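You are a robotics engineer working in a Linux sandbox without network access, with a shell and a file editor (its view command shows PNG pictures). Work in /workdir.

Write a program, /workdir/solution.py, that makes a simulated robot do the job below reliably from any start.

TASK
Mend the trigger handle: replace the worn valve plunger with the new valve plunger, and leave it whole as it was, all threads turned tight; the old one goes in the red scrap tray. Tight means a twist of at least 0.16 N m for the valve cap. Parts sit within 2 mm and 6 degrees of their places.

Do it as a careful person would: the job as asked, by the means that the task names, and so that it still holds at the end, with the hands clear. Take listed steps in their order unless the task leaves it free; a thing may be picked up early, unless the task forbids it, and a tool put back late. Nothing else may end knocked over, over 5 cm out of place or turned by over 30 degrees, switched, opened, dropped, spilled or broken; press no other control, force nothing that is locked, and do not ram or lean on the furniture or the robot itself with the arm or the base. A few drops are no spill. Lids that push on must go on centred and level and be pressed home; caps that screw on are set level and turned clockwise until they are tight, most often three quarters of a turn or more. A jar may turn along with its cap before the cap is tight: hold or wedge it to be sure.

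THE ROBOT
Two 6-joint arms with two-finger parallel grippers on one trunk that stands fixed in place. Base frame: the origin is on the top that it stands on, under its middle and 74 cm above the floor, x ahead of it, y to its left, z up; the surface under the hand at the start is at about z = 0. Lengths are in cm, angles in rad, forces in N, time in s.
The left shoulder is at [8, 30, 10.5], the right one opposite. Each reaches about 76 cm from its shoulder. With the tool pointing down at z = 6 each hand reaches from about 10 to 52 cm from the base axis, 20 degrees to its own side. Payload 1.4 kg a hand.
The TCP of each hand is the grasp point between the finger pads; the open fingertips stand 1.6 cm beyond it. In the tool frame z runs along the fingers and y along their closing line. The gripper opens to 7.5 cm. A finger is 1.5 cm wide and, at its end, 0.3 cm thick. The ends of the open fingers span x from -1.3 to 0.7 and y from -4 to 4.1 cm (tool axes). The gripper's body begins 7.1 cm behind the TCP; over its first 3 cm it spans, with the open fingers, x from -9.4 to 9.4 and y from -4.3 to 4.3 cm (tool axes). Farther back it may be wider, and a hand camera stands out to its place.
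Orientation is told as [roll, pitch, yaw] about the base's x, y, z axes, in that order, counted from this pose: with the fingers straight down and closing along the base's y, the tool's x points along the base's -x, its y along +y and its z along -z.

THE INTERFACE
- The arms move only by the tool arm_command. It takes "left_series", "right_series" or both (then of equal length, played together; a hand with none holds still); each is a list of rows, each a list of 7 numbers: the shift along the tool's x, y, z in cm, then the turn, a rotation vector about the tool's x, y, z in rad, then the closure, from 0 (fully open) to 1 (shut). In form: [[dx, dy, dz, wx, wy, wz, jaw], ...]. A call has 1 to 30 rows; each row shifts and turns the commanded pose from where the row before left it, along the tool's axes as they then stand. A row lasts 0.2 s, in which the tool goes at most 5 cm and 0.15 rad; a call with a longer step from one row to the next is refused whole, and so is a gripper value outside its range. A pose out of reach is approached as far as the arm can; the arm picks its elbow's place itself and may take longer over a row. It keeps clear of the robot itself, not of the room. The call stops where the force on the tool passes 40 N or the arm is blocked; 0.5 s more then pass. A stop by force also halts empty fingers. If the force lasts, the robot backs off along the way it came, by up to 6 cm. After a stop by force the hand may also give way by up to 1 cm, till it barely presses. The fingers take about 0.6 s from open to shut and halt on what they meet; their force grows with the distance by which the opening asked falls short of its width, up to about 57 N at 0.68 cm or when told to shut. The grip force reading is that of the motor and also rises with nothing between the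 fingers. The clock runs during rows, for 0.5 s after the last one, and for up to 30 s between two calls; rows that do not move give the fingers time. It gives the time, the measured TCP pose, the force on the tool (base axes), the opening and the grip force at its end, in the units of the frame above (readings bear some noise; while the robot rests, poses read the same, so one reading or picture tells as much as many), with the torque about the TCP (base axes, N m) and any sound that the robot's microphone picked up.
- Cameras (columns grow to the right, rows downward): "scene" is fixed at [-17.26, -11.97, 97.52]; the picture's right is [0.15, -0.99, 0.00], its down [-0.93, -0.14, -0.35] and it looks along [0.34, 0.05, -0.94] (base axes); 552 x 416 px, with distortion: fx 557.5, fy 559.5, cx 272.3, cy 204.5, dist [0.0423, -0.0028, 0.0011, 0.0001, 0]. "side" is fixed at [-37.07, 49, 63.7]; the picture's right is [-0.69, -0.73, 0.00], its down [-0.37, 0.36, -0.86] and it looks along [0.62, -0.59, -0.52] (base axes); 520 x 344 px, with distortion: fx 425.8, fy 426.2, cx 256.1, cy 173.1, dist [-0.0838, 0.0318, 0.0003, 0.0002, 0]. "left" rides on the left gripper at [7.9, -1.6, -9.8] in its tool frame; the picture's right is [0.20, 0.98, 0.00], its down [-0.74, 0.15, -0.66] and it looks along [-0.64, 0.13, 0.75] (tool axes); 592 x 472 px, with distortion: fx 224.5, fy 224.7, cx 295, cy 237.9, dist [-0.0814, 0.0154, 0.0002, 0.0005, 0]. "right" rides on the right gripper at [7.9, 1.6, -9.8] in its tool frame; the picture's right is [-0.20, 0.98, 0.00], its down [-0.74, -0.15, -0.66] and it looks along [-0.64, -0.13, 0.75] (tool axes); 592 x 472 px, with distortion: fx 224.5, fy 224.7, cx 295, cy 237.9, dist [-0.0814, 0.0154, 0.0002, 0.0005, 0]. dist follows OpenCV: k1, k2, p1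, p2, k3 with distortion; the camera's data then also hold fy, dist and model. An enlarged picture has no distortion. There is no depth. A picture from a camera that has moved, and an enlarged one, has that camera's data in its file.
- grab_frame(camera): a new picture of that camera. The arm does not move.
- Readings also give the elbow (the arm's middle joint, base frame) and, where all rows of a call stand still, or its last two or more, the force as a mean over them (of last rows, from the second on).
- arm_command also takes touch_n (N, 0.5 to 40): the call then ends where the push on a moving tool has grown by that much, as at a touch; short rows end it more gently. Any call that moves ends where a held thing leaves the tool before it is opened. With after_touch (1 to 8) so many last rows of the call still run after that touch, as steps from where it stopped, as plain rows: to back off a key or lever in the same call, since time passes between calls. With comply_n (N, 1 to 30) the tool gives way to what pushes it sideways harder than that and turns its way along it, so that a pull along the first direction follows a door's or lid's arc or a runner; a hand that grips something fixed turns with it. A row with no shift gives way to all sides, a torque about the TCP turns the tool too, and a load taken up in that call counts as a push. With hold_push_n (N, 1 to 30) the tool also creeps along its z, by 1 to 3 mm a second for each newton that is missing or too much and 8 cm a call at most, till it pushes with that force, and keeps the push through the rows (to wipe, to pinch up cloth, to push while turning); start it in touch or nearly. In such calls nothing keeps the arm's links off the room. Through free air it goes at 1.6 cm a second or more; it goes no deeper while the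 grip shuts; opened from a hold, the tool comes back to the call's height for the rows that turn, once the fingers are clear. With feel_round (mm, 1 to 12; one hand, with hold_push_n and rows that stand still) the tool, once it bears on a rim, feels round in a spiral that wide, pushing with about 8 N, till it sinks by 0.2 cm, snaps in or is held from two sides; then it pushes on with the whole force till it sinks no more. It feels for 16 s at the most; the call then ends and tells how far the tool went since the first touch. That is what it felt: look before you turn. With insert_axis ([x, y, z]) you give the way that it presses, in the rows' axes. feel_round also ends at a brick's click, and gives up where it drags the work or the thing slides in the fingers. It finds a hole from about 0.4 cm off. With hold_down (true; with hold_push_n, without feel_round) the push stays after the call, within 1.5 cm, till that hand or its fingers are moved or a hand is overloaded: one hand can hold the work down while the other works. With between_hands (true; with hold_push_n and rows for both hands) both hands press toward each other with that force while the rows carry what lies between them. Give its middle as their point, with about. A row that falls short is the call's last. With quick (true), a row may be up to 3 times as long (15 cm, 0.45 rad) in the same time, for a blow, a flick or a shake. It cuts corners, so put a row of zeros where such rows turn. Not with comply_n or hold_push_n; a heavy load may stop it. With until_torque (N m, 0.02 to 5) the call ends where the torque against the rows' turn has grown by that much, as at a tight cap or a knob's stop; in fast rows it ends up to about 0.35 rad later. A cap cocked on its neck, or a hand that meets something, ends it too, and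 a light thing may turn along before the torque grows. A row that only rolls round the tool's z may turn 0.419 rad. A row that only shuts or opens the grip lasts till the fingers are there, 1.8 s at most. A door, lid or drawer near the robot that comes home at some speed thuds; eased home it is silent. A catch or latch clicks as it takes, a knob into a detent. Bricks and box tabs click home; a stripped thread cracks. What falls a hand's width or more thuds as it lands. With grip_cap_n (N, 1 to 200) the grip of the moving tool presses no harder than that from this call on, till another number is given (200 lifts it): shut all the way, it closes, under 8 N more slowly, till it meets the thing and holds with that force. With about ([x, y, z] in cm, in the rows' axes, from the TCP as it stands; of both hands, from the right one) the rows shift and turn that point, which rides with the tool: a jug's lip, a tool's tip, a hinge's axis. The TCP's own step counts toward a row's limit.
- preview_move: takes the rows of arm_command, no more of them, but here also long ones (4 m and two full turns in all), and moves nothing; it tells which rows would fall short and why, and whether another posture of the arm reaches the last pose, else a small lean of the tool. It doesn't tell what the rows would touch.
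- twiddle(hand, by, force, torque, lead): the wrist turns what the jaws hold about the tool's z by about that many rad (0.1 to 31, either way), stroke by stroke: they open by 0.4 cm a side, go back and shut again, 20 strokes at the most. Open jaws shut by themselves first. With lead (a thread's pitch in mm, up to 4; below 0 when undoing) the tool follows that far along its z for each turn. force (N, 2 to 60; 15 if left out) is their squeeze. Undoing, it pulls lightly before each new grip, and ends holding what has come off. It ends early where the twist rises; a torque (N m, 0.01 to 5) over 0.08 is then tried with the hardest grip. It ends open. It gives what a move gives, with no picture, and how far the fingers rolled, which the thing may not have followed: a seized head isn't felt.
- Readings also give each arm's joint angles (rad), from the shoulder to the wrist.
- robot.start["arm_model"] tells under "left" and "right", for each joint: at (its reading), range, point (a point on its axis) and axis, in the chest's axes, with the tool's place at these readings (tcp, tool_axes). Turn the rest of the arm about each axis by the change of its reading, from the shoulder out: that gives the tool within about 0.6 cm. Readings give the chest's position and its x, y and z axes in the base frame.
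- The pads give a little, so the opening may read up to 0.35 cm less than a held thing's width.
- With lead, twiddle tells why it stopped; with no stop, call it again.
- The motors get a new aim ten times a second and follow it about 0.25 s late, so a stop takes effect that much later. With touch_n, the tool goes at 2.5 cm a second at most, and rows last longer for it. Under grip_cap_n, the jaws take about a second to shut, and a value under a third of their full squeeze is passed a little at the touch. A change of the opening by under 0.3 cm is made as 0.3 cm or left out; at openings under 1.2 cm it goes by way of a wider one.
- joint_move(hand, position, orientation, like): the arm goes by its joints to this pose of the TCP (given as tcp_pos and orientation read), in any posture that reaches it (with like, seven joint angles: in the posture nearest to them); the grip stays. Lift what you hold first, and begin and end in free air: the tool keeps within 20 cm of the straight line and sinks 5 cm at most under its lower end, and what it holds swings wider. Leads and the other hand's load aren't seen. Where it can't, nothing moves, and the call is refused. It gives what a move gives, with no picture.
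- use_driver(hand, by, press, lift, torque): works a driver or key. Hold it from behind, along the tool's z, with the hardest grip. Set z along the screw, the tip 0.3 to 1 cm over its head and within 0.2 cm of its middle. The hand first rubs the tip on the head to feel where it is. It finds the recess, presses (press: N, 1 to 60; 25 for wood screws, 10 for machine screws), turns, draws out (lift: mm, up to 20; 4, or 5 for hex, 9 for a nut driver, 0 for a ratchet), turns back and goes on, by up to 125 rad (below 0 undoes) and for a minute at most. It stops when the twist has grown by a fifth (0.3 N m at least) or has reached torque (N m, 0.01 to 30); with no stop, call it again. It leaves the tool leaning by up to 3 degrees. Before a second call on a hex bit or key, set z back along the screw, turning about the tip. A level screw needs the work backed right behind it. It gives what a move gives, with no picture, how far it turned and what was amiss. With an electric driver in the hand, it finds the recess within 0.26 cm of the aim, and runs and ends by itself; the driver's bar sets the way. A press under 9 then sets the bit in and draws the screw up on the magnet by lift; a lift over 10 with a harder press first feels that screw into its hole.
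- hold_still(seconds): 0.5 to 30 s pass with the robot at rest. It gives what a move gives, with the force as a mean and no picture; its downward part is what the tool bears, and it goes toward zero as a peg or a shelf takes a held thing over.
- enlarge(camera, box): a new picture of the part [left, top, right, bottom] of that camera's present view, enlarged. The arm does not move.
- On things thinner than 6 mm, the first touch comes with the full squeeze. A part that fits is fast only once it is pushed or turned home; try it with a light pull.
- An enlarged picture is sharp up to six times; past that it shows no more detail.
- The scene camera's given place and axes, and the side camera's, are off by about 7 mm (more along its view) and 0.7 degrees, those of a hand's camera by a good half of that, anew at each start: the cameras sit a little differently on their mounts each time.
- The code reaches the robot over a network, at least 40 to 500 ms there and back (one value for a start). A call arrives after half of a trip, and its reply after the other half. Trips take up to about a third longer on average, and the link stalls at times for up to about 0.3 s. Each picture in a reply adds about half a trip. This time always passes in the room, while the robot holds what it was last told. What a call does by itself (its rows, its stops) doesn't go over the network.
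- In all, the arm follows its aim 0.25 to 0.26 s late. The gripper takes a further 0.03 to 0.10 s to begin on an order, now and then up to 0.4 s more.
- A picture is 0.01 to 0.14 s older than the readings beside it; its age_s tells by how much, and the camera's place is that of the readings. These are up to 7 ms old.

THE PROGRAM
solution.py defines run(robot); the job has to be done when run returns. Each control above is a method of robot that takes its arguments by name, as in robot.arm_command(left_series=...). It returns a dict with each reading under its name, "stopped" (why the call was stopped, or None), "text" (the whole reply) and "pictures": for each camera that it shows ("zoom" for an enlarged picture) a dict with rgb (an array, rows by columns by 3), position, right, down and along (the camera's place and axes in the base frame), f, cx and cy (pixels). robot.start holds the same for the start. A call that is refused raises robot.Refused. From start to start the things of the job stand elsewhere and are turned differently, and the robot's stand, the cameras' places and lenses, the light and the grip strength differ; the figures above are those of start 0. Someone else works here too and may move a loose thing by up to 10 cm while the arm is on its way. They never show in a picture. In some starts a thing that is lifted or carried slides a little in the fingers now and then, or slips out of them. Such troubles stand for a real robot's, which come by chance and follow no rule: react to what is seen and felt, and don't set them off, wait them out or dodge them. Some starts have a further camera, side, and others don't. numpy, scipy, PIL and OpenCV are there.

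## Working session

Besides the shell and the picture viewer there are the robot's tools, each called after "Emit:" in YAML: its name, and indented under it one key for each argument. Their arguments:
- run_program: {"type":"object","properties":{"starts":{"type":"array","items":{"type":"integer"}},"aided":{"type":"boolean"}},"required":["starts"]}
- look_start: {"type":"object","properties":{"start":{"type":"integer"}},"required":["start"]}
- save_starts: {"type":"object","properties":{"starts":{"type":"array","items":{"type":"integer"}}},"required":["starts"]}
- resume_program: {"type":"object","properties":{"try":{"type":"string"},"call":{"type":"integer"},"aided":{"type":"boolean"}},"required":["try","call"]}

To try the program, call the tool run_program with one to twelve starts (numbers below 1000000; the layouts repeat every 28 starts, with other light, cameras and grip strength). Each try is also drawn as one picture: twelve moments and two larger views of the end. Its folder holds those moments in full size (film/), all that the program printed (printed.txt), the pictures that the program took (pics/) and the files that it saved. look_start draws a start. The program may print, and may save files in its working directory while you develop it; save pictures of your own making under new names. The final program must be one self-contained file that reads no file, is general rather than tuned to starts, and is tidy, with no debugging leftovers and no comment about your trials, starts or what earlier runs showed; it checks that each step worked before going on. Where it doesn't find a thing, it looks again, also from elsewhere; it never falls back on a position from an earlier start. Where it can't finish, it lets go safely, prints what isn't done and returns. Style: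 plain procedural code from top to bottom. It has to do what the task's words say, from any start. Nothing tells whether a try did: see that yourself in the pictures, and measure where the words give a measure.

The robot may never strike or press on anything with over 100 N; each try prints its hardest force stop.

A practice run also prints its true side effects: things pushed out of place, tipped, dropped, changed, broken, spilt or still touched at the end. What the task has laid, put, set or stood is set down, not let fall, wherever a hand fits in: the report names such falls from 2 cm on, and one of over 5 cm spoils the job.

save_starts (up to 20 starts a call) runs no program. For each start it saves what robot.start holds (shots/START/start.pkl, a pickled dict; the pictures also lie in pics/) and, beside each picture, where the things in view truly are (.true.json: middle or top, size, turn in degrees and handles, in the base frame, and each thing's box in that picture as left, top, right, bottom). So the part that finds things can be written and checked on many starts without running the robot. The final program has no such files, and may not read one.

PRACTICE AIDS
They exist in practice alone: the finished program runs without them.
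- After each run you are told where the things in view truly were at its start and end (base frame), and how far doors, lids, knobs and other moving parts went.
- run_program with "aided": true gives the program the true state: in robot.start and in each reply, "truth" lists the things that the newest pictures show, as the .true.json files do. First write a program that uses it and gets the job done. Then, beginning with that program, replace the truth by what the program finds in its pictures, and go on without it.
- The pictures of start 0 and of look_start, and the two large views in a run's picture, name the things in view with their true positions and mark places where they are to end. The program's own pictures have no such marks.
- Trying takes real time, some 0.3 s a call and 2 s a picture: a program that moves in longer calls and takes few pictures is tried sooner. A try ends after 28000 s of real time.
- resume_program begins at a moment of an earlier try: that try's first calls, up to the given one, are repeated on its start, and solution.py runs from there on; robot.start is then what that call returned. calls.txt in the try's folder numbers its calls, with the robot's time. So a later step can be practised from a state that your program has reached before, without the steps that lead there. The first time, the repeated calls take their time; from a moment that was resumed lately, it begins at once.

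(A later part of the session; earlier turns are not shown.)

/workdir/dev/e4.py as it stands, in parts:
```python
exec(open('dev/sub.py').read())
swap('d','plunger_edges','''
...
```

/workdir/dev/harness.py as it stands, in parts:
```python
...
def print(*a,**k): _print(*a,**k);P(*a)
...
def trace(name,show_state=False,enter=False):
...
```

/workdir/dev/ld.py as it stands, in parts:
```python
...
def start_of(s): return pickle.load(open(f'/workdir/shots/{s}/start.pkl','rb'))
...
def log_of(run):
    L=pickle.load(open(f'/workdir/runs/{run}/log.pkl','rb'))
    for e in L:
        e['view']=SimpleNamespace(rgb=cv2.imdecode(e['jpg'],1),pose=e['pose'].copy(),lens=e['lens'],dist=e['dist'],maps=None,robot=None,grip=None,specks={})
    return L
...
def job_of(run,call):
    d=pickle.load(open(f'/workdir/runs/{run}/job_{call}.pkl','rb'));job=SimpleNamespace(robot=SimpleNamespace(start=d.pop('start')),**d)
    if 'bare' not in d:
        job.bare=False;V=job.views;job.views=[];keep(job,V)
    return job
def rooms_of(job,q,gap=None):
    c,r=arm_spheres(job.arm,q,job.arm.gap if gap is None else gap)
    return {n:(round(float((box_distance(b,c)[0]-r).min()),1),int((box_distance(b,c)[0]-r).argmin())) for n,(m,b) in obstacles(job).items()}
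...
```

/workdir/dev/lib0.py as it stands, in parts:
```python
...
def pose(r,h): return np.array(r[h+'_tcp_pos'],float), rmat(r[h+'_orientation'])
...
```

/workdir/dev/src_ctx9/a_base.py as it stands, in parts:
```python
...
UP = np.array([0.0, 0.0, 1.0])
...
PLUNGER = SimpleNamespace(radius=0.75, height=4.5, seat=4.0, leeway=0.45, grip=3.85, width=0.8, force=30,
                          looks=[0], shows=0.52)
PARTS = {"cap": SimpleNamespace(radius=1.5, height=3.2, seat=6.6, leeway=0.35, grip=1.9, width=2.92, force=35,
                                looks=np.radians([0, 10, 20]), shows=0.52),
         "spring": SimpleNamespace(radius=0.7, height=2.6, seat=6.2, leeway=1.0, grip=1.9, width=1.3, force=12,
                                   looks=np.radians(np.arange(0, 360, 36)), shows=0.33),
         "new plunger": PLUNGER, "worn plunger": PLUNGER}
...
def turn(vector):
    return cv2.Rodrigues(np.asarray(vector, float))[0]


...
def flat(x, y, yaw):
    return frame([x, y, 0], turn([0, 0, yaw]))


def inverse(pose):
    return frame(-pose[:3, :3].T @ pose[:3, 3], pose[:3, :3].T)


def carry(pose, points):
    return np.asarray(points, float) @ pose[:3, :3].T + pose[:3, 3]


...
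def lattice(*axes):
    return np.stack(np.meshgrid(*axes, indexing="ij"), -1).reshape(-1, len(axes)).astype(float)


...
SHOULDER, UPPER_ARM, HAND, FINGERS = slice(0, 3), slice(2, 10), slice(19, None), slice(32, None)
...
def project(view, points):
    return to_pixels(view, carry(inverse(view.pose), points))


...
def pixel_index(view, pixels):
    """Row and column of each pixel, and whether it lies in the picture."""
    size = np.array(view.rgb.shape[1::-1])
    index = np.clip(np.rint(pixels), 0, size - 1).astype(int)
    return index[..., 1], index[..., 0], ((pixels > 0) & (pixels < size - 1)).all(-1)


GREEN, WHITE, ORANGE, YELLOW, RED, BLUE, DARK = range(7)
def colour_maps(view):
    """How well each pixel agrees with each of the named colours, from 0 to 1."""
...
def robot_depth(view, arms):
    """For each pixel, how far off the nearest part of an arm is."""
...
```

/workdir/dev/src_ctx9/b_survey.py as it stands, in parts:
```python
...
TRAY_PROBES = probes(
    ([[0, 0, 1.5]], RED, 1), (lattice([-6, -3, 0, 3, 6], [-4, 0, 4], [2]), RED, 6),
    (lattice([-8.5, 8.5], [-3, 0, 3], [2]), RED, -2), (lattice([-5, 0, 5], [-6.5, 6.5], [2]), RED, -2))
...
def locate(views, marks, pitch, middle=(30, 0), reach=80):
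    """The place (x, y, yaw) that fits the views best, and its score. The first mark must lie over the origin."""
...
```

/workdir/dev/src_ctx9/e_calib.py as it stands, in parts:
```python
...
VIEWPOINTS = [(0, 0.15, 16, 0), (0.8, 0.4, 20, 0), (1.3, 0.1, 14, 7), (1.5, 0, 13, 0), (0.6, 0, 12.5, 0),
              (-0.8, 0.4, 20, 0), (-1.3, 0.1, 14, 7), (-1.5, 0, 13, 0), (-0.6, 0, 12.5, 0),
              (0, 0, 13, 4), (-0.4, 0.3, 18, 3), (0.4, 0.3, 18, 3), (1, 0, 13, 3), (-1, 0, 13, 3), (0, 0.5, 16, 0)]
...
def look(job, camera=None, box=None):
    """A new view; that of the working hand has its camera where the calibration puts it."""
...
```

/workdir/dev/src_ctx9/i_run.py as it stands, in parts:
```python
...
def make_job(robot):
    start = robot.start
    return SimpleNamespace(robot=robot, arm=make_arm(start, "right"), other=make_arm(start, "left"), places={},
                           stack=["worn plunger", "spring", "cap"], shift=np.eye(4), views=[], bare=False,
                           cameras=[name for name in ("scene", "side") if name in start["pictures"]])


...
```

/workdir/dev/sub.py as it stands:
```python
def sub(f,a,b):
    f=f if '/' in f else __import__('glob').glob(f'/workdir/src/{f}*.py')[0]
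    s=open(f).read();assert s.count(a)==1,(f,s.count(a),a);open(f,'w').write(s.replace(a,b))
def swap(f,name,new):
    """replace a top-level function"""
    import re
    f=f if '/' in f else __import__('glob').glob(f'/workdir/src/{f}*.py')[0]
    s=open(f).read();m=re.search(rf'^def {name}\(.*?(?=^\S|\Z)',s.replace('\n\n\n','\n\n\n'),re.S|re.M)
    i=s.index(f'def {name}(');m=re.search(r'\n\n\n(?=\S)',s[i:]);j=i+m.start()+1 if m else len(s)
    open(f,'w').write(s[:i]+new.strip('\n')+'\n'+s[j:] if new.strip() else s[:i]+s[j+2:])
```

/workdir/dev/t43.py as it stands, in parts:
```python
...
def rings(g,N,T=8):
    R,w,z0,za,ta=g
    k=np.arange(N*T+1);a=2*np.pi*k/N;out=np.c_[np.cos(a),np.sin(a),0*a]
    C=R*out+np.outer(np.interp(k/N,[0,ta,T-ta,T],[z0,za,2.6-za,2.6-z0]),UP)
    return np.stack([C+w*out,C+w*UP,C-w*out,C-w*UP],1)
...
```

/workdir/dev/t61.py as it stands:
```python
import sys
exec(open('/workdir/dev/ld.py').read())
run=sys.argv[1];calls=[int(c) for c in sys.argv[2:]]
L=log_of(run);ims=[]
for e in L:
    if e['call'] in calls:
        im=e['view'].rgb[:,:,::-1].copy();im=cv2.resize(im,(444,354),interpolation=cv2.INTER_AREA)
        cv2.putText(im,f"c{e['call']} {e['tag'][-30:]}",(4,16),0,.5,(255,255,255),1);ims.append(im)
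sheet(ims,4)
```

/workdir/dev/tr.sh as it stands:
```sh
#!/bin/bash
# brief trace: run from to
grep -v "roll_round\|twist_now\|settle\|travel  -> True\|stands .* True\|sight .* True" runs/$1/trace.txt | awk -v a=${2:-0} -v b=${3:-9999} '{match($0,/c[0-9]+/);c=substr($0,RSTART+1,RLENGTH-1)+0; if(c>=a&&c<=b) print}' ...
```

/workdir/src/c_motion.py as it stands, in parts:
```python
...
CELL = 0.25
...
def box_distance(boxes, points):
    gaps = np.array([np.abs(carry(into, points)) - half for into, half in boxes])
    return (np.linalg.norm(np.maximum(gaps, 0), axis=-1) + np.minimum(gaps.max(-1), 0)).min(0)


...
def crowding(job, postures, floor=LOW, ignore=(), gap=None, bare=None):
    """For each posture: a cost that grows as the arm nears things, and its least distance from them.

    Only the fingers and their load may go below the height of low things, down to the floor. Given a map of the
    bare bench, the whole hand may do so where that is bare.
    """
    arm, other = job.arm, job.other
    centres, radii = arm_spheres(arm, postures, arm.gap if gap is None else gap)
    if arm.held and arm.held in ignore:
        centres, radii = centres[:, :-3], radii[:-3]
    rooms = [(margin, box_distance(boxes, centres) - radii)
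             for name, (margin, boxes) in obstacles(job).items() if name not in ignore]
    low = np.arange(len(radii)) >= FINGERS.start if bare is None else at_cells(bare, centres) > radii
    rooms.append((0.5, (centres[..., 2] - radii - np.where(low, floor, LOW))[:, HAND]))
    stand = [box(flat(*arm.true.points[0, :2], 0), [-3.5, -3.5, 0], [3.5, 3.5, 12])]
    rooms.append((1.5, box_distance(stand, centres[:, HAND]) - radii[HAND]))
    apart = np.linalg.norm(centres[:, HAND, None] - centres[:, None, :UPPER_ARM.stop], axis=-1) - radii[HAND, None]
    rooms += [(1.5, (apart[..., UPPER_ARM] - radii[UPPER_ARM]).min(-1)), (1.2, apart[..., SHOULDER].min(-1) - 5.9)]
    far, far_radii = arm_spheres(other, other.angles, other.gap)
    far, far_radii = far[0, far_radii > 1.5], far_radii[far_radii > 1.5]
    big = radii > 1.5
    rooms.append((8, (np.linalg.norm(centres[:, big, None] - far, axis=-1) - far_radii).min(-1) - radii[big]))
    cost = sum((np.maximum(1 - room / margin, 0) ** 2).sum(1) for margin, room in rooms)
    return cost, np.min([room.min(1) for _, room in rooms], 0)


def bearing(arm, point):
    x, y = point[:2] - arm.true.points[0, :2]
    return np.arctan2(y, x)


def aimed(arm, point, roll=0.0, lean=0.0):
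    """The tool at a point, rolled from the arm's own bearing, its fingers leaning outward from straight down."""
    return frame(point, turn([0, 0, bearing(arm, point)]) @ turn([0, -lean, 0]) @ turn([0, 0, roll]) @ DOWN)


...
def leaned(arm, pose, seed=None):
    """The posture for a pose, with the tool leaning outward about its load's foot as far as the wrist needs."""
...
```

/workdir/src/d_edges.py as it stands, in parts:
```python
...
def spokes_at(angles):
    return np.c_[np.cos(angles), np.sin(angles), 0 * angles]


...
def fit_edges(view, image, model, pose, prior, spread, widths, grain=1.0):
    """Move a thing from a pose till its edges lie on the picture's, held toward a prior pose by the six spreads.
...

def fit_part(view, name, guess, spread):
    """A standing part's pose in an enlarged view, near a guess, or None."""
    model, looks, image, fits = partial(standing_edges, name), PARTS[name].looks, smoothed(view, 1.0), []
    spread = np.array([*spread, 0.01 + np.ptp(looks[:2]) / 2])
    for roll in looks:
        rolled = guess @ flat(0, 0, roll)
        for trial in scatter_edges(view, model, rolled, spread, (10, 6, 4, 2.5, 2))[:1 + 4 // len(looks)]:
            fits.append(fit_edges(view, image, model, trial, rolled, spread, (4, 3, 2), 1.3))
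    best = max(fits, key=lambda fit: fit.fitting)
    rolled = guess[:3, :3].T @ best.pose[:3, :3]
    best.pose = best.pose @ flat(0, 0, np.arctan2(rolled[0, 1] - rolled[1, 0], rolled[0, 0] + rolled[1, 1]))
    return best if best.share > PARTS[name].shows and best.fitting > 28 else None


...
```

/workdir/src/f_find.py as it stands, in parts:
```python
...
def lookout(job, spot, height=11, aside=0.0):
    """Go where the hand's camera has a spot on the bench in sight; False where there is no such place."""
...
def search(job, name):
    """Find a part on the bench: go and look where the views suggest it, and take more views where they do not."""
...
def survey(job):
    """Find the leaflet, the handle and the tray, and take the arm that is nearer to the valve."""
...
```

```bash
cd /workdir && python dev/sum.py 034 | cut -c1-130; cat runs/034_start1295/trace.txt | cut -c1-250; cat src/e_calib.py; dev/tr.sh 034_start1244 170 300 150 | head -70
```

```text
034_start1209 [636s c333] END stir 1 none 0 resync 0 !! 0 search 1 ['True'] 
034_start1244 [742s c358] END stir 0 none 30 resync 0 !! 0 search 3 [] Stopped: the new plunger was not found. Not done: put the n
034_start1262 [666s c310] END stir 0 none 0 resync 0 !! 0 search 1 ['True'] 
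034_start1295 [7s c3]  END stir 0 none 0 resync 0 !! 0 search 0 [] one: find the handle, the new plunger and the tray; take the ca
034_start1330 [523s c299] END stir 0 none 0 resync 0 !! 0 search 1 ['True'] 
034_start1361 [528s c303] END stir 0 none 0 resync 0 !! 0 search 1 ['True'] 
034_start1392 [564s c315] END stir 0 none 0 resync 0 !! 0 search 1 ['True'] 
034_start1421 [512s c304] END stir 0 none 1 resync 0 !! 0 search 1 ['True'] 
034_start1450 [514s c291] END stir 0 none 0 resync 0 !! 0 search 1 ['True'] 
034_start1487 [566s c302] END stir 0 none 0 resync 0 !! 0 search 1 ['True'] 
[0s c0]  {'leaflet': array([ 23.2 , -51.8 ,   2.48]), 'handle': array([ 37.53, -21.8 ,   2.38]), 'tray': array([ 57.6 , -46.2 ,   1.83])}
[0s c0]  travel None -> False tcp [ 39.83 -29.41  13.02] tilt[0.5 0.7] slack [0 0 0 0 0 0] gap 7.5
[0s c0]  travel None -> False tcp [ 39.83 -29.41  13.02] tilt[0.5 0.7] slack [0 0 0 0 0 0] gap 7.5
[0s c0]  travel None -> False tcp [ 39.83 -29.41  13.02] tilt[0.5 0.7] slack [0 0 0 0 0 0] gap 7.5
[0s c0]  travel None -> False tcp [ 39.83 -29.41  13.02] tilt[0.5 0.7] slack [0 0 0 0 0 0] gap 7.5
[0s c0]  travel None -> False tcp [ 39.83 -29.41  13.02] tilt[0.5 0.7] slack [0 0 0 0 0 0] gap 7.5
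[0s c0]  travel None -> False tcp [ 39.83 -29.41  13.02] tilt[0.5 0.7] slack [0 0 0 0 0 0] gap 7.5
[0s c0]  travel None -> False tcp [ 39.83 -29.41  13.02] tilt[0.5 0.7] slack [0 0 0 0 0 0] gap 7.5
[0s c0]  travel None -> False tcp [ 39.83 -29.41  13.02] tilt[0.5 0.7] slack [0 0 0 0 0 0] gap 7.5
[0s c0]  travel None -> False tcp [ 39.83 -29.41  13.02] tilt[0.5 0.7] slack [0 0 0 0 0 0] gap 7.5
[0s c0]  travel None -> False tcp [ 39.83 -29.41  13.02] tilt[0.5 0.7] slack [0 0 0 0 0 0] gap 7.5
[0s c0]  travel None -> False tcp [ 39.83 -29.41  13.02] tilt[0.5 0.7] slack [0 0 0 0 0 0] gap 7.5
[0s c0]  travel None -> False tcp [ 39.83 -29.41  13.02] tilt[0.5 0.7] slack [0 0 0 0 0 0] gap 7.5
[0s c0]  travel None -> False tcp [ 39.83 -29.41  13.02] tilt[0.5 0.7] slack [0 0 0 0 0 0] gap 7.5
[0s c0]  travel None -> False tcp [ 39.83 -29.41  13.02] tilt[0.5 0.7] slack [0 0 0 0 0 0] gap 7.5
[0s c0]  travel None -> False tcp [ 39.83 -29.41  13.02] tilt[0.5 0.7] slack [0 0 0 0 0 0] gap 7.5
[0s c0]  Stopped: the hand's camera did not make out the handle. Not done: find the handle, the new plunger and the tray; take the cap off; take the spring out; put the worn plunger in the scrap tray; put the new plunger in; put the spring back; scre
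[7s c3]  END

# ---------------------------------------------------------------- learning where the hand truly is

# The tool's roll, lean, height and distance behind the valve. Those after the ninth make up for any that fail.
VIEWPOINTS = [(0, 0.15, 16, 0), (0.8, 0.4, 20, 0), (1.3, 0.1, 14, 7), (1.5, 0, 13, 0), (0.6, 0, 12.5, 0),
              (-0.8, 0.4, 20, 0), (-1.3, 0.1, 14, 7), (-1.5, 0, 13, 0), (-0.6, 0, 12.5, 0),
              (0, 0, 13, 4), (-0.4, 0.3, 18, 3), (0.4, 0.3, 18, 3), (1, 0, 13, 3), (-1, 0, 13, 3), (0, 0.5, 16, 0)]


def fit_fingers(picture, views, camera):
    """The tool's pose in its camera's frame. In the mean of several pictures only the fingers stay sharp."""
    view = make_view(picture)
    view.rgb = np.mean([view.rgb] + [other.rgb for other in views], 0).astype(np.uint8)
    view.pose, guess, image = np.eye(4), inverse(camera), smoothed(view, 0.6)
    spread = np.array([0.35, 0.35, 0.4, 0.005, 0.005, 0.005])
    best = max((fit_edges(view, image, finger_edges, trial, guess, spread, (4, 3, 2, 1.5))
                for trial in scatter_edges(view, finger_edges, guess, spread, (5, 3, 2))), key=lambda fit: fit.fitting)
    if best.share < 0.7:
        best.pose, best.doubt = guess, np.diag(spread ** 2)
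    return best


def solve_calibration(arm, sightings, fingers, expected):
    """The arm's true chain, its camera's place and the handle's place that explain the sightings best.

    Each joint has an offset, and the whole arm stands shifted and tilted, such that ahead of it the tool is
    about where it is read.
    """
    spread = np.r_[0.005, 0.02, 0.02, 0.06, 0.02, 0.05, 2, 2, 1, [0.02] * 3, 1.5, 1.5, 0.07]
    angles, foot = np.array([sighting.angles for sighting in sightings]), frame(arm.read.points[0])
    ahead = np.array([0, 0, 1.8, 1.35, 1.57, 0])
    mounting = np.linalg.cholesky(2 * fingers.doubt + np.diag(np.square([0.01] * 3 + [0.001] * 3)))

    def unpack(x):
        stand, read = foot @ nudge(x[6:12]) @ inverse(foot), arm.read
        chain = make_chain(read.zero - x[:6], carry(stand, read.points), read.axes @ stand[:3, :3].T, stand @ read.tool)
        return chain, inverse(fingers.pose @ nudge(mounting @ x[15:])), flat(*expected + x[12:15])

    def misses(x):
        chain, camera, handle = unpack(x)
        seen = [sighting.whiten @ step_of(inverse(tool @ camera @ sighting.handle) @ handle)
                for tool, sighting in zip(tool_pose(chain, angles), sightings)]
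        shift = (tool_pose(chain, ahead) - tool_pose(arm.read, ahead))[:3, 3]
        return np.r_[np.ravel(seen), shift / 0.6, x[:15] / spread, x[15:]]

    result = least_squares(misses, np.zeros(21), loss="soft_l1", f_scale=1.5, x_scale=np.r_[spread, np.ones(6)],
                           max_nfev=40)
    return unpack(result.x)


def make_sighting(arm, view, fit):
    """What a fit of the handle tells the calibration, weighted by its own doubt and the arm's unevenness."""
    lever = np.eye(6)
    lever[:3, 3:] = np.cross(np.eye(3), 9 * UP)
    doubt = 4 * fit.doubt + lever @ np.diag(np.square([0.05] * 3 + [0.003] * 3)) @ lever.T
    return SimpleNamespace(angles=arm.angles + PLAY * arm.heading, handle=inverse(view.pose) @ fit.pose,
                           whiten=np.linalg.inv(np.linalg.cholesky(doubt)))


def look(job, camera=None, box=None):
    """A new view; that of the working hand has its camera where the calibration puts it."""
    arm = job.arm
    camera = camera or arm.hand
    if box is None:
        view = make_view(job.robot.grab_frame(camera=camera)["pictures"][camera])
    else:
        view = make_view(job.robot.enlarge(camera=camera, box=box)["pictures"]["zoom"])
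    if camera == arm.hand:
        view.pose = tool_now(arm) @ arm.camera
    else:
        view.pose = job.shift @ view.pose
    if box is None:
        view.robot = robot_depth(view, [arm, job.other])
    else:
        view.grip = arm.camera, arm.gap
    return view


def hand_view(job, tool=None):
    """The working hand's camera as it stands, or with the tool at a pose; its picture is not a new one."""
    arm = job.arm
    view = make_view(job.robot.start["pictures"][arm.hand])
    view.pose = (tool_now(arm) if tool is None else tool) @ arm.camera
    return view


def look_closely(job, point, width):
    """An enlarged view from the working hand that is so many cm wide at the point; None if that is out of sight."""
    view = hand_view(job)
    size, middle = np.array(view.rgb.shape[1::-1]), project(view, point)
    if not pixel_index(view, middle)[2]:
        return None
    depth = carry(inverse(view.pose), point)[2]
    half = size / 2 * np.clip(width * view.lens[0, 0] / depth / size[0], 0.17, 0.9)
    middle = np.clip(middle, half, size - half)
    return look(job, box=np.rint(np.r_[middle - half, middle + half]).astype(int).tolist())


def viewpoint(job, roll, lean, height, back):
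    """A free posture from which the hand's camera has the valve in sight, or None."""
    arm, valve = job.arm, job.places["handle"][:3, 3]
    outward = turn([0, 0, bearing(arm, valve)])[:, 0]
    for shift in (0, 2.5, -2.5, 5, -5):
        point = valve + height * UP + shift * outward - back * turn([0, 0, roll]) @ outward
        posture = leaned(arm, aimed(arm, point, roll, lean))
        if posture is not None and crowding(job, posture, 4.5)[0][0] < 0.5:
            return posture
    return None


def calibrate(job):
    """Look at the handle from all round, to learn how the true arm and camera differ from their readings."""
    arm, surveyed, mount = job.arm, job.places["handle"], job.arm.camera
    sightings, views, postures, expected = [], [], [], step_of(surveyed)[[0, 1, 5]]
    for count, (roll, lean, height, back) in enumerate(VIEWPOINTS):
        if count >= 9 and len(sightings) >= 7:
            break
        if not travel(job, viewpoint(job, roll, lean, height if sightings else max(height, 16), back)):
            continue
        view, guess = look(job), job.places["handle"]
        views.append(view)
        postures.append(arm.angles)
        if len(sightings) < 2:
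            place, score = locate([view], HANDLE_PROBES, 0.6, guess[:2, 3], 8)
            guess = flat(*place) if score > 0.4 else guess
        fit = fit_handle(view, guess, rough=len(sightings) < 4)
        if fit:
            sightings.append(make_sighting(arm, view, fit))
            fingers = fit_fingers(job.robot.start["pictures"][arm.hand], views, mount)
            arm.true, arm.camera, job.places["handle"] = solve_calibration(arm, sightings, fingers, expected)
    if len(sightings) < 4:
        raise Unfinished("the hand's camera did not make out the handle")
    job.valve = job.places["handle"][:3, 3]
    job.shift = frame(job.valve - surveyed[:3, 3])
    job.places.update({name: job.shift @ pose for name, pose in job.places.items() if name != "handle"})
    for view in job.views:
        view.pose = job.shift @ view.pose
    for view, posture in zip(views, postures):
        view.pose = tool_pose(arm.true, posture) @ arm.camera
    views, job.views, job.bare = job.views + views, [], False
    keep(job, views)
[342s c178] close_on spring 3.00 -> True tcp [ 38.67 -24.23 11.89] tilt[32.1 -0.9] gap 1.33 foot [ 39.23 -24.24 8.97] tilt[ 0.4 -0. ]
[342s c179] fit spring share 0.58 n 167 at [ 39.36 -24.23 9.13] tilt[0.9 0.3] d [0.13 0.01 0.16] 
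[342s c179] take_from_valve spring -> True 
[342s c179] > park spring
[350s c181] crowded [30. -2. 0.] -> False 
[350s c182] fit spring share 0.70 n 203 at [29.72 -2.06 4.74] tilt[1.2 0.8] d [-0.01 0.01 0.01] 
[362s c188] lower 0.80 -0.90 -> 0.24 tcp [29.33 -1.68 2.98] tilt[31.7 -9. ] gap 1.33 foot [30.04 -1.84 0.24] tilt[-0.3 -0.2]
[368s c192] fit spring share 0.59 n 165 at [30.1 -1.89 0.33] tilt[ 1.2 -1. ] d [ 0.06 -0.05 0.08] 
[368s c192] park spring -> True 
[368s c192] > take_from_valve worn plunger
[394s c203] close_on worn plunger 3.85 -> True tcp [ 38.46 -24.28 12.49] tilt[31.6 -1.2] gap 0.75 foot [ 38.94 -24.32 7.46] tilt[0.8 0.2]
[394s c204] fit worn plunger share 0.66 n 96 at [ 38.93 -24.29 7.55] tilt[1.1 0.3] d [-0.01 0.03 0.09] 
[394s c204] take_from_valve worn plunger -> True 
[394s c204] > scrap worn plunger
[430s c226] lower 1.20 -1.50 0.40 -> -0.19 tcp [ 63.91 -31.82 4.4 ] tilt[ 22.8 -47.7] gap 0.75 foot [ 65.79 -34.44 0.63] tilt[-20.3 25.2]
[436s c230] lookout [ 67.6 -37.2 0. ] 14 1.40 -> False 
[436s c230] lookout [ 67.6 -37.2 0. ] 14 -1.40 -> False 
[436s c230] in_tray -> False 
[436s c230] scrap worn plunger -> False 
[436s c230] > find worn plunger
[436s c233] > search worn plunger
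[447s c234] lookout [ 9.44 -12.23 0. ] 11 0 -> True 
[447s c235] fit worn plunger share 0.89 n 150 at [ 7.74 -11.56 0.3 ] tilt[ 0.9 -0.8] d [-1.69 0.68 0.3 ] 
[447s c235] search worn plunger -> None 
[447s c235] find worn plunger -> None 
[447s c235] > take_from_bench worn plunger
[454s c238] fit worn plunger share 0.88 n 148 at [ 7.62 -11.92 0.45] tilt[ 0.3 -0.8] d [-0.12 -0.37 0.15] 
[457s c240] fit worn plunger share 0.84 n 141 at [ 7.71 -11.79 0.5 ] tilt[ 0.2 -1.1] d [0.09 0.13 0.05] 
[473s c249] close_on worn plunger 5.30 -> True tcp [ 8.28 -11.76 10.99] tilt[-24.6 4. ] gap 0.78 foot [ 7.88 -11.65 5.89] tilt[-0.2 -0.4]
[473s c250] fit worn plunger share 0.79 n 120 at [ 7.99 -11.68 5.98] tilt[ 0.5 -0.8] d [ 0.11 -0.03 0.09] 
[473s c250] take_from_bench worn plunger -> None 
[473s c250] > scrap worn plunger
[499s c262] lower 1.20 -1.50 0.40 -> -0.45 tcp [ 64.83 -31.47 3.99] tilt[ 25.7 -45.9] gap 0.78 foot [ 67.04 -34.29 0.47] tilt[-24.7 30.2]
[506s c267] in_tray -> True 
[506s c267] scrap worn plunger -> True 
[506s c267] > take_from_bench new plunger
[518s c271] fit new plunger NONE 
[518s c271] stands new plunger -> False 
[518s c271] > find new plunger
[524s c272] lookout [ 7.84 -11.85 0.39] -> True 
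[524s c273] fit new plunger NONE 
[524s c273] stands new plunger -> False 
[524s c275] fit new plunger NONE 
[524s c275] fallen new plunger NOT 
[524s c275] sight new plunger -> False 
[524s c278] > search new plunger
[533s c279] lookout [ 17.67 -16.88 0. ] 11 0 -> True 
[533s c280] fit new plunger NONE 
[533s c280] stands new plunger -> False 
[533s c282] fit new plunger NONE 
[533s c282] fallen new plunger NOT 
[533s c283] fit new plunger NONE 
[533s c283] fallen new plunger NOT 
[533s c283] sight new plunger -> False 
[543s c284] lookout [ 10.65 -15.75 0. ] 15 -> True 
[546s c286] lookout [ 24.15 -10.04 0. ] 11 0 -> True 
[546s c287] fit new plunger NONE 
[546s c287] stands new plunger -> False 
[546s c289] fit new plunger NONE 
[546s c289] fallen new plunger NOT 
[546s c290] fit new plunger NONE 
[546s c290] fallen new plunger NOT 
[546s c290] sight new plunger -> False 
[546s c290] lookout [ 55.93 -30.6 0. ] 11 0 -> False 
[557s c291] lookout [13.03 -1.95 0. ] 15 -> True 
[560s c294] lookout [27.65 -7.08 0. ] 11 0 -> True 
[560s c295] fit new plunger NONE 
[560s c295] stands new plunger -> False 
[560s c297] fit new plunger NONE 
[560s c297] fallen new plunger NOT 
```

```bash
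cd /workdir && python dev/t61.py 034_start1244 204 230 231 232 233 235 238 267; sed -n 72,84p src/d_edges.py; sed -n 1,11p src/d_edges.py; sed -n 114,145p src/d_edges.py; sed -n '/^def fit_fallen/,$p' src/d_edges.py
```

```text
def ring_edges(eye, mix):
    """The edges of a plunger's sealing rings. Like the other parts, it stands on its origin."""
    toward = np.arctan2(eye[1], eye[0])
    return np.vstack([arc_edge(z * UP, radius, count, mix, toward, half, outward)
                      for low, high, radius in ((0.39, 0.77, 0.745), (1.38, 1.76, 0.745), (3.63, 4.14, 0.46))
                      for z, count, half, outward in ((low, 20, 1.25, -UP), (high, 14, 0.8, UP))])


def plunger_edges(eye, ring, metal):
    """The edges of the shoulder, the top and the rings."""
    return np.vstack([arc_edge(2.14 * UP, 0.74, 36, metal, np.arctan2(eye[1], eye[0]), 2.1),
                      arc_edge(4.4 * UP, 0.46, 30, metal), ring_edges(eye, ring)])


# ---------------------------------------------------------------- fitting a thing's edges to a picture

SEAM = 0.95     # the height of the dark line round the cap

# Mixes of red, green and blue that are higher inside an edge than outside it.
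PALE, DIM, BRIGHT, RUSTY, GOLDEN, BLUISH, UNGREEN = range(7)
MIXES = np.array([[1, -0.6, 1], [-0.6, -0.6, -0.6], [0.6, 0.6, 0.6], [1.2, -1, -0.4], [0.8, 0.3, -1.1],
                  [-0.5, -0.7, 1.2], [1.4, -1.9, 0.5]], np.float32)



def outline_edges(eye, drums, ends, mix):
    """The outline, from any side, of drums (low, high, radius) on one axis, with their two ends (height, radius)."""
    toward, edges = np.arctan2(eye[1], eye[0]), []
    for low, high, radius in drums:
        half = np.arccos(min(radius / np.hypot(eye[0], eye[1]), 1))
        edges += [line_edge(radius * side + low * UP, radius * side + high * UP, side, 20, mix)
                  for side in spokes_at(toward + np.array([-half, half]))]
    for (z, radius), way in zip(ends, (-1, 1)):
        edges.append(arc_edge(z * UP, radius, 16, mix, toward + np.pi * (way * (eye[2] - z) > 0), 1.1, way * UP))
    return np.vstack(edges)


def standing_edges(name, eye):
    if name == "cap":
        return cap_edges(eye)
    if name == "spring":
        return spring_edges(eye)
    return plunger_edges(eye, *((BLUISH, GOLDEN) if name == "new plunger" else (BRIGHT, RUSTY)))


def fallen_edges(name, eye):
    """A part's outline, and what tells its foot from its top: the cap's seam or the plunger's rings."""
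    if name == "spring":
        return outline_edges(eye, [(0.1, 2.5, 0.67)], [(0.03, 0.6), (2.57, 0.6)], UNGREEN)
    if name == "cap":
        seam = [arc_edge((SEAM + 0.03 * way) * UP, 1.47, 24, DIM, np.arctan2(eye[1], eye[0]), 1, way * UP)
                for way in (-1, 1)]
        return np.vstack([outline_edges(eye, [(0.15, 3, 1.48)], [(0.03, 1.42), (3.18, 1.38)], GOLDEN), *seam])
    return np.vstack([outline_edges(eye, [(0.25, 2.1, 0.74), (2.5, 4.3, 0.42)], [(0, 0.58), (4.5, 0.33)], UNGREEN),
                      ring_edges(eye, BLUISH if name == "new plunger" else BRIGHT)])

def fit_fallen(view, name, spot):
    """The pose of a part that lies on its side near a spot, or None; also None if the other plunger fits better."""
    model, part, image, fits = partial(fallen_edges, name), PARTS[name], smoothed(view, 1.0), []
    spread = np.array([0.15, 0.6, 0.6, 0.2, 0.02, 0.01])
    for yaw in np.arange(16) * np.pi / 8:
        guess = flat(*spot[:2], yaw) @ frame([-part.height / 2, 0, part.radius], turn([0, np.pi / 2, 0]))
        trial = scatter_edges(view, model, guess, spread, (16, 10, 6, 3))[0]
        fits.append(fit_edges(view, image, model, trial, trial, spread, (6, 4, 3), 1.5))
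    best = max(fits, key=lambda fit: fit.fitting)
    twins = [fit_edges(view, image, partial(fallen_edges, other), best.pose, best.pose, spread, (4, 3), 1.5).fitting
             for other in PARTS if other != name and PARTS[other] is part]
    return best if best.share > max(part.shows, 0.4) and best.fitting > max([25, *twins]) else None
```

View /workdir/dev/m.png

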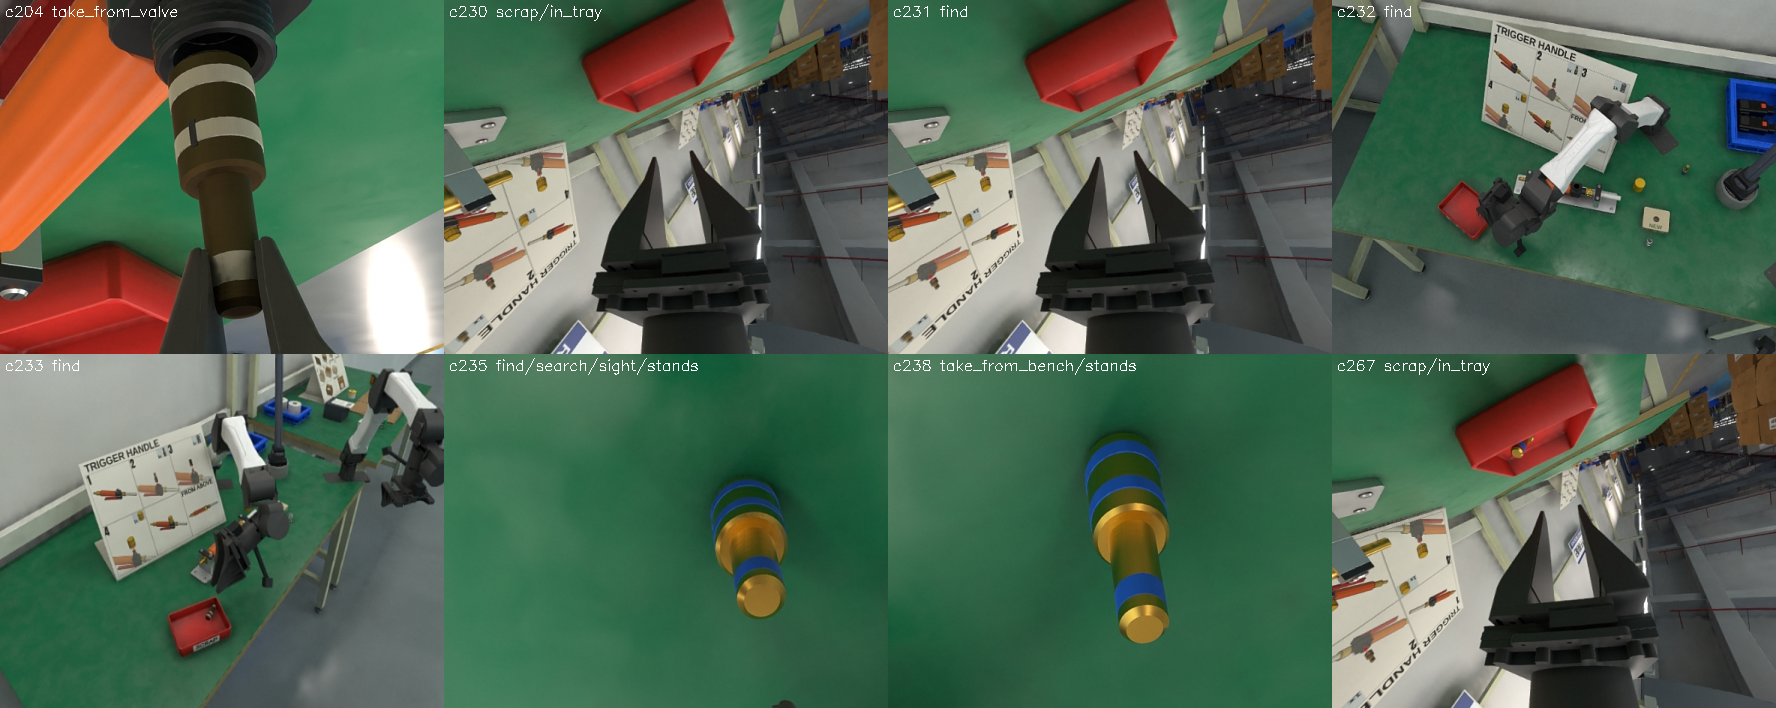

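Emit:
save_starts:
  starts: [1295]

```text
shots/1295: start.pkl, pics/000_scene.true.json, pics/000_right.true.json, pics/000_left.true.json, pics/000_side.true.json
```

```bash
cd /workdir && cat src/b_survey.py
```

```text
# ---------------------------------------------------------------- finding the big things

def probes(*groups):
    """Rows of x, y, z, colour, weight: where a thing shows a colour, or (weight below 0) does not."""
    return np.vstack([np.c_[points, np.tile([colour, weight / len(points)], (len(points), 1))]
                      for points, colour, weight in groups])


def on_leaflet(places):
    """Points on the leaflet's leaning face, from (across, share of its height)."""
    places = np.asarray(places, float)
    return np.c_[places[:, 0], 15.1 * places[:, 1] - 9.65, 26.5 * places[:, 1]]


HANDLE_PROBES = probes(
    ([[0, 0, 8.2]], YELLOW, 2), (lattice([-0.7, 0.7], [-0.7, 0.7], [8.2]), YELLOW, 2),
    (lattice([-3, 3], [-3, 3], [8.2]), YELLOW, -1), (lattice(np.arange(-10.5, -2.9, 1.5), [0], [5]), ORANGE, 4),
    (lattice([-16, -9, -5, 2, 9, 11], [-2.2, 2.2], [0.8]), WHITE, 2), (lattice([-13.5, 6.1], [-1, 1], [5.6]), DARK, 1),
    (lattice([-15, -8, 0, 9], [-5, 5], [0]), GREEN, 1), (lattice([-15, -8, 0, 9], [-6, 6], [0]), WHITE, -3))
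TRAY_PROBES = probes(
    ([[0, 0, 1.5]], RED, 1), (lattice([-6, -3, 0, 3, 6], [-4, 0, 4], [2]), RED, 6),
    (lattice([-8.5, 8.5], [-3, 0, 3], [2]), RED, -2), (lattice([-5, 0, 5], [-6.5, 6.5], [2]), RED, -2))
LEAFLET_FACE = on_leaflet(lattice(np.linspace(-20, 20, 9), [0.04, 0.4, 0.8, 0.96]))
LEAFLET_PRINT = on_leaflet([[-19, 0.11], [-17, 0.1], [-4, 0.59], [-2, 0.56], [8.5, 0.57], [10.5, 0.54], [-2, 0.28]])
LEAFLET_PROBES = probes(
    (on_leaflet([[0, 0.4]]), GREEN, -0.1), (LEAFLET_FACE, WHITE, 5), (LEAFLET_FACE, GREEN, -8),
    (LEAFLET_PRINT, ORANGE, 4), (LEAFLET_PRINT, WHITE, -5),
    (lattice(np.linspace(-20, 20, 9), [-10.7, -13], [0]), GREEN, 3),
    (lattice(np.linspace(-20, 20, 9), [-10.7], [0]), WHITE, -2),
    (on_leaflet(lattice([-22, 22], [0.05, 0.2, 0.35, 0.5])), GREEN, 2))


def agreement(views, marks, places):
    """How well the views bear out a thing at each place (x, y, yaw): about 1 for each view that shows it whole."""
    cos, sin = np.cos(places[:, 2:]), np.sin(places[:, 2:])
    points = np.stack([places[:, :1] + cos * marks[:, 0] - sin * marks[:, 1],
                       places[:, 1:2] + sin * marks[:, 0] + cos * marks[:, 1], 0 * cos + marks[:, 2]], -1)
    total = np.zeros(len(places))
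    for view in views:
        local = carry(inverse(view.pose), points)
        row, column, seen = pixel_index(view, to_pixels(view, local))
        seen &= local[..., 2] < view.robot[row, column]
        total += (colour_maps(view)[row, column, marks[:, 3].astype(int)] * seen) @ marks[:, 4]
    return total / np.abs(marks[marks[:, 4] > 0, 4]).sum()


def locate(views, marks, pitch, middle=(30, 0), reach=80):
    """The place (x, y, yaw) that fits the views best, and its score. The first mark must lie over the origin."""
    spots = lattice(np.arange(-reach, reach, pitch), np.arange(-reach, reach, pitch), [0]) + [*middle, 0]
    if marks[0, 4] > 0:
        spots = spots[agreement(views, marks[:1], spots) > 0.3]
    else:
        spots = spots[spots[:, 0] > 0]
    if not len(spots):
        return None, 0
    places = np.vstack([spots + [0, 0, yaw] for yaw in np.arange(0, 2 * np.pi, np.pi / 12)])
    scores = np.concatenate([agreement(views, marks, part) for part in np.array_split(places, len(places) // 3000 + 1)])
    best, best_score = None, 0
    for place in places[np.argsort(-scores)[:25]]:
        for scale in (0.6, 0.4, 0.2):
            near = place + lattice(*[np.arange(-2, 3)] * 3) * scale * [pitch, pitch, 0.2]
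            scores = agreement(views, marks, near)
            place = near[scores >= scores.max() - 0.01].mean(0)
        if scores.max() > best_score:
            best, best_score = place, scores.max()
    return best, best_score
```

```bash
cd /workdir && cat > dev/t80.py <<'E'
exec(open('/workdir/dev/ld.py').read())
job=make_job(SimpleNamespace(start=start_of(1295)));survey(job);a=job.arm
print(a.hand,rooms_of(job,a.angles),crowding(job,a.angles))
valve=job.places["handle"][:3,3];outward=turn([0,0,bearing(a,valve)])[:,0]
for roll,lean,height,back in VIEWPOINTS:
    o=[]
    for shift in (0,2.5,-2.5,5,-5):
        q=leaned(a,aimed(a,valve+max(height,16)*UP+shift*outward-back*turn([0,0,roll])@outward,roll,lean))
        o.append('   --    ' if q is None else f"{crowding(job,q)[0][0]:4.1f}/{crowding(job,q)[1][0]:4.1f}")
    print((roll,lean,height,back),*o, q is not None and rooms_of(job,q)['leaflet'])
E
python dev/t80.py; grep -h "cal .* H" runs/03[1-4]_*/trace.txt | wc -l; for d in runs/03[1-4]_*; do n=$(grep -c "travel None" $d/trace.txt); [ "$n" != 0 ] && echo $d $n; done 2>/dev/null
```

```text
right {'foot': (20.4, 1), 'post': (22.0, 1), 'leaflet': (0.5, 0), 'handle': (5.3, 33), 'valve': (2.8, 33), 'tray': (15.3, 44)} (array([1.18]), array([0.55]))
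(0, 0.15, 16, 0)  0.9/ 0.8  0.9/ 0.8  0.9/ 0.8  0.9/ 0.8  0.9/ 0.8 (0.8, 0)
(0.8, 0.4, 20, 0)  0.8/ 1.1  0.8/ 1.1  0.8/ 1.1  0.8/ 1.1  0.8/ 1.2 (1.2, 0)
(1.3, 0.1, 14, 7)  1.0/ 0.7  1.0/ 0.7  1.0/ 0.7  1.0/ 0.7  1.0/ 0.7 (0.7, 0)
(1.5, 0, 13, 0)  0.8/ 1.2  0.8/ 1.1  0.7/ 1.2  0.8/ 1.1  0.7/ 1.2 (1.2, 0)
(0.6, 0, 12.5, 0)  0.8/ 1.0  0.8/ 1.0  0.8/ 1.0  0.8/ 1.0  0.8/ 1.0 (1.0, 0)
(-0.8, 0.4, 20, 0)  1.0/ 0.7  1.0/ 0.7  1.1/ 0.6  1.0/ 0.7  1.1/ 0.6 (0.6, 0)
(-1.3, 0.1, 14, 7)  0.8/ 1.0  0.8/ 1.0  0.8/ 1.0  0.8/ 1.0  0.8/ 1.1 (1.1, 0)
(-1.5, 0, 13, 0)  1.1/ 0.6  1.1/ 0.6  1.1/ 0.6  1.1/ 0.6  1.1/ 0.6 (0.6, 0)
(-0.6, 0, 12.5, 0)  1.0/ 0.7  1.0/ 0.7  1.0/ 0.7  1.0/ 0.7  1.0/ 0.7 (0.7, 0)
(0, 0, 13, 4)  0.9/ 0.8  0.9/ 0.8  0.9/ 0.8  0.9/ 0.8  0.9/ 0.8 (0.8, 0)
(-0.4, 0.3, 18, 3)  1.0/ 0.8  0.9/ 0.8  1.0/ 0.8  0.9/ 0.8  1.0/ 0.8 (0.8, 0)
(0.4, 0.3, 18, 3)  0.9/ 0.9  0.9/ 0.9  0.9/ 0.9  0.9/ 0.9  0.9/ 0.9 (0.9, 0)
(1, 0, 13, 3)  0.9/ 0.9  0.9/ 0.9  0.9/ 0.9  0.9/ 0.9  0.9/ 0.9 (0.9, 0)
(-1, 0, 13, 3)  1.0/ 0.8  0.9/ 0.8  1.0/ 0.8  0.9/ 0.8  1.0/ 0.8 (0.8, 0)
(0, 0.5, 16, 0)  0.9/ 0.8  0.9/ 0.8  0.9/ 0.8  0.9/ 0.8  0.9/ 0.8 (0.8, 0)
37
runs/031_start124 3
runs/032_start124 8
runs/032_start852 4
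runs/033_start1104 3
runs/033_start1160 2
runs/033_start852 4
runs/034_start1244 8
runs/034_start1295 15
```

```bash
cd /workdir && cat > dev/t81.py <<'E'
exec(open('/workdir/dev/ld.py').read())
def blue_rings(view,pose):
    eye=carry(inverse(pose),view.pose[:3,3]);spokes=spokes_at(np.arctan2(eye[1],eye[0])+np.linspace(-0.8,0.8,9))
    points=np.vstack([r*spokes+z*UP for z,r in ((0.58,.745),(1.57,.745),(3.88,.46))])
    row,column,seen=pixel_index(view,project(view,carry(pose,points)))
    return colour_maps(view)[row,column,BLUE].astype(float).mean()
R={}
for d in sorted(glob.glob('/workdir/runs/03[1-4]_*/log.pkl')):
    run=d.split('/')[-2]
    for e in pickle.load(open(d,'rb')):
        for f in e.get('fits',[]):
            if 'plunger' in f['name'] and f['fit']:
                v=SimpleNamespace(rgb=cv2.imdecode(e['jpg'],1),pose=e['pose'],lens=e['lens'],dist=e['dist'],maps=None)
                R.setdefault((f['name'],bool(e['held'])),[]).append((round(blue_rings(v,f['fit'].pose),2),run[4:],e['call']))
for k,v in R.items():
    v.sort();print(k,len(v),v[:5],'...',v[-6:])
E
python dev/t81.py
```

```text
('new plunger', False) 129 [(np.float64(0.89), 'start1330', 145), (np.float64(0.89), 'start910', 134), (np.float64(0.93), 'start910', 132), (np.float64(0.94), 'start910', 171), (np.float64(0.96), 'start1330', 143)] ... [(np.float64(1.0), 'start926', 20), (np.float64(1.0), 'start926', 143), (np.float64(1.0), 'start926', 145), (np.float64(1.0), 'start968', 20), (np.float64(1.0), 'start968', 137), (np.float64(1.0), 'start968', 139)]
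('worn plunger', True) 35 [(np.float64(0.0), 'start1006', 125), (np.float64(0.0), 'start1045', 130), (np.float64(0.0), 'start1104', 210), (np.float64(0.0), 'start1125', 121), (np.float64(0.0), 'start1160', 176)] ... [(np.float64(0.0), 'start873', 116), (np.float64(0.0), 'start91', 126), (np.float64(0.0), 'start910', 114), (np.float64(0.0), 'start926', 124), (np.float64(0.0), 'start968', 119), (np.float64(1.0), 'start1244', 250)]
('new plunger', True) 66 [(np.float64(0.9), 'start703', 149), (np.float64(0.92), 'start1487', 144), (np.float64(0.93), 'start1160', 201), (np.float64(0.93), 'start1160', 203), (np.float64(0.93), 'start1181', 196)] ... [(np.float64(0.97), 'start1125', 211), (np.float64(0.97), 'start873', 207), (np.float64(1.0), 'start657', 143), (np.float64(1.0), 'start657', 145), (np.float64(1.0), 'start690', 149), (np.float64(1.0), 'start690', 151)]
('worn plunger', False) 3 [(np.float64(1.0), 'start1244', 235), (np.float64(1.0), 'start1244', 238), (np.float64(1.0), 'start1244', 240)] ... [(np.float64(1.0), 'start1244', 235), (np.float64(1.0), 'start1244', 238), (np.float64(1.0), 'start1244', 240)]
```

```bash
cd /workdir && python - <<'E'
exec(open('dev/sub.py').read())
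sub('d','''def fit_part(view, name, guess, spread):''','''def mistaken(view, name, pose):
    """Whether a plunger at a pose is the other one: only the new one has blue rings."""
    eye = carry(inverse(pose), view.pose[:3, 3])
    spokes = spokes_at(np.arctan2(eye[1], eye[0]) + np.linspace(-0.8, 0.8, 9))
    points = np.vstack([radius * spokes + (low + high) / 2 * UP for low, high, radius in RINGS])
    row, column, _ = pixel_index(view, project(view, carry(pose, points)))
    blue = colour_maps(view)[row, column, BLUE].mean() > 0.3
    return PARTS[name] is PLUNGER and blue != (name == "new plunger")


def fit_part(view, name, guess, spread):''')
sub('d',"""    return best if best.share > PARTS[name].shows and best.fitting > 28 else None""","""    return best if best.share > PARTS[name].shows and best.fitting > 28 and not mistaken(view, name, best.pose) else None""")
sub('d',"""    twins = [fit_edges(view, image, partial(fallen_edges, other), best.pose, best.pose, spread, (4, 3), 1.5).fitting
             for other in PARTS if other != name and PARTS[other] is part]
    return best if best.share > max(part.shows, 0.4) and best.fitting > max([25, *twins]) else None""","""    good = best.share > max(part.shows, 0.4) and best.fitting > 25
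    return best if good and not mistaken(view, name, best.pose) else None""")
sub('d',"""    return best if best.share > PARTS[name].shows and best.fitting > 28 and not mistaken(view, name, best.pose) else None""","""    good = best.share > PARTS[name].shows and best.fitting > 28
    return best if good and not mistaken(view, name, best.pose) else None""")
sub('d',"near a spot, or None; also None if the other plunger fits better.","near a spot, or None.")
sub('d',"""                      for low, high, radius in ((0.39, 0.77, 0.745), (1.38, 1.76, 0.745), (3.63, 4.14, 0.46))
""","""                      for low, high, radius in RINGS
""")
sub('d',"""round the cap
""","""round the cap
RINGS = (0.39, 0.77, 0.745), (1.38, 1.76, 0.745), (3.63, 4.14, 0.46)        # a plunger's rings: low, high, radius
""")
swap('f','in_tray','''
def shows_scrap(view, tray):
    """Whether a view shows something small on the floor of the tray, which stands about at this pose."""
    place, score = locate([view], TRAY_PROBES, 1, tray[:2, 3], 4)
    if score < 0.4:
        return False
    floor = lattice(np.arange(-5.5, 5.6, CELL), np.arange(-3.5, 3.6, CELL), [0.8])
    rays = carry(inverse(flat(*place)), view.pose[:3, 3]) - floor
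    at_rim = floor + 2.2 * rays / rays[:, 2:]
    row, column, seen = pixel_index(view, project(view, carry(flat(*place), floor)))
    seen &= (np.abs(at_rim[:, :2]) < [6.3, 4.3]).all(1) & (cv2.erode(view.robot, np.ones((9, 9)))[row, column] > 500)
    other = seen & (colour_maps(view)[row, column, RED] < 0.2)
    return 1 / CELL ** 2 < other.sum() < 0.35 * seen.sum()


def in_tray(job):
    """Whether something is to be seen in the tray: from here, from either side, or with the arm out of the way."""
    tray = job.places["tray"]
    for spot, aside in ((None, 0), (tray[:3, 3], 1.4), (tray[:3, 3], -1.4), (job.valve, 0)):
        if spot is None or lookout(job, spot, 14, aside):
            if any(shows_scrap(look(job, camera), tray) for camera in [job.arm.hand, *job.cameras]):
                return True
    return False
''')
sub('c',"""    rooms = [(margin, box_distance(boxes, centres) - radii)
""","""    rooms = [(margin, box_distance(boxes, centres[:, SHOULDER.stop:]) - radii[SHOULDER.stop:])
""")
E
cat > dev/t82.py <<'E'
exec(open('/workdir/dev/ld.py').read())
import re
for d in sorted(glob.glob('/workdir/runs/03[1-4]_*/log.pkl')):
    run=d.split('/')[-2];T=open(f'runs/{run}/trace.txt').read();m=re.search(r'c(\d+)\] *> scrap',T)
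    if not m: continue
    job=job_of(run,m.group(1));a=job.arm;out=[];first=None
    for e in log_of(run):
        if e['box'] is None and e['call']>=int(m.group(1)) and 'tray' in e['places']:
            if 'in_tray' in e['tag'] and first is None: first=e['call']
            if first and e['cam']==a.hand and 'in_tray' not in e['tag']: continue
            a.angles=e['angles'];a.gap=e['gap'];a.held=e['held'];a.hold=e['hold'];v=e['view'];v.robot=robot_depth(v,[a,job.other])
            r=shows_scrap(v,e['places']['tray']);want=first is not None
            out.append(f"{e['cam'][:2]}{'+' if want else '-'}"+('' if r==want else f"[WRONG c{e['call']}]"))
    print(run,*out[:12])
E
python dev/t82.py
```

```text
031_start124 ri- sc- si- ri+ sc+ si+ sc+ si+
031_start212 ri- sc- si- ri+
031_start241 le- sc- si- le+
031_start446 le- sc-[WRONG c134] si- le+
031_start584 ri- sc- si- ri+
031_start613 le- sc- si- le+
031_start643 le- sc-[WRONG c125] si- le+
031_start657 ri- sc- si-[WRONG c123] ri+
031_start690 le- sc- si- le+
031_start91 ri- sc- si- ri+
032_start1006 le- sc- si- le+
032_start1045 ri- sc- si- ri+
032_start124 ri- sc-[WRONG c240] si- ri+
032_start359 le- sc-[WRONG c128] si- le+
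032_start703 le- sc- si- le+
032_start873 le- sc- si- le+ sc+ si+[WRONG c159] sc+ sc+ sc+ sc+ si+[WRONG c236] sc+
032_start910 le- sc- si- le+ sc+[WRONG c161] si+[WRONG c162]
032_start926 le- sc- si- le+
032_start968 ri- sc- si- ri+
033_start1104 ri- sc- si- ri+[WRONG c225]
033_start1125 le- sc- si-[WRONG c125] le+
033_start1160 ri- sc- si- ri+[WRONG c189]
033_start1181 le- sc- si- le+
033_start852 ri- sc- si- ri+[WRONG c223]
033_start873 le- sc- si- le+
034_start1209 le- sc-[WRONG c127] si- le+
034_start1244 ri- sc- si- ri- sc- si- ri- sc- si- ri- sc- si-
034_start1262 le- sc- si- le+
034_start1330 le- sc- si- le- sc- si- le+
034_start1361 le- sc- si- le+
034_start1392 le- sc- si- le- sc- si- le+
034_start1421 ri- sc- si- ri+
034_start1450 le- sc- si- le+
034_start1487 le- sc- si- le+
```

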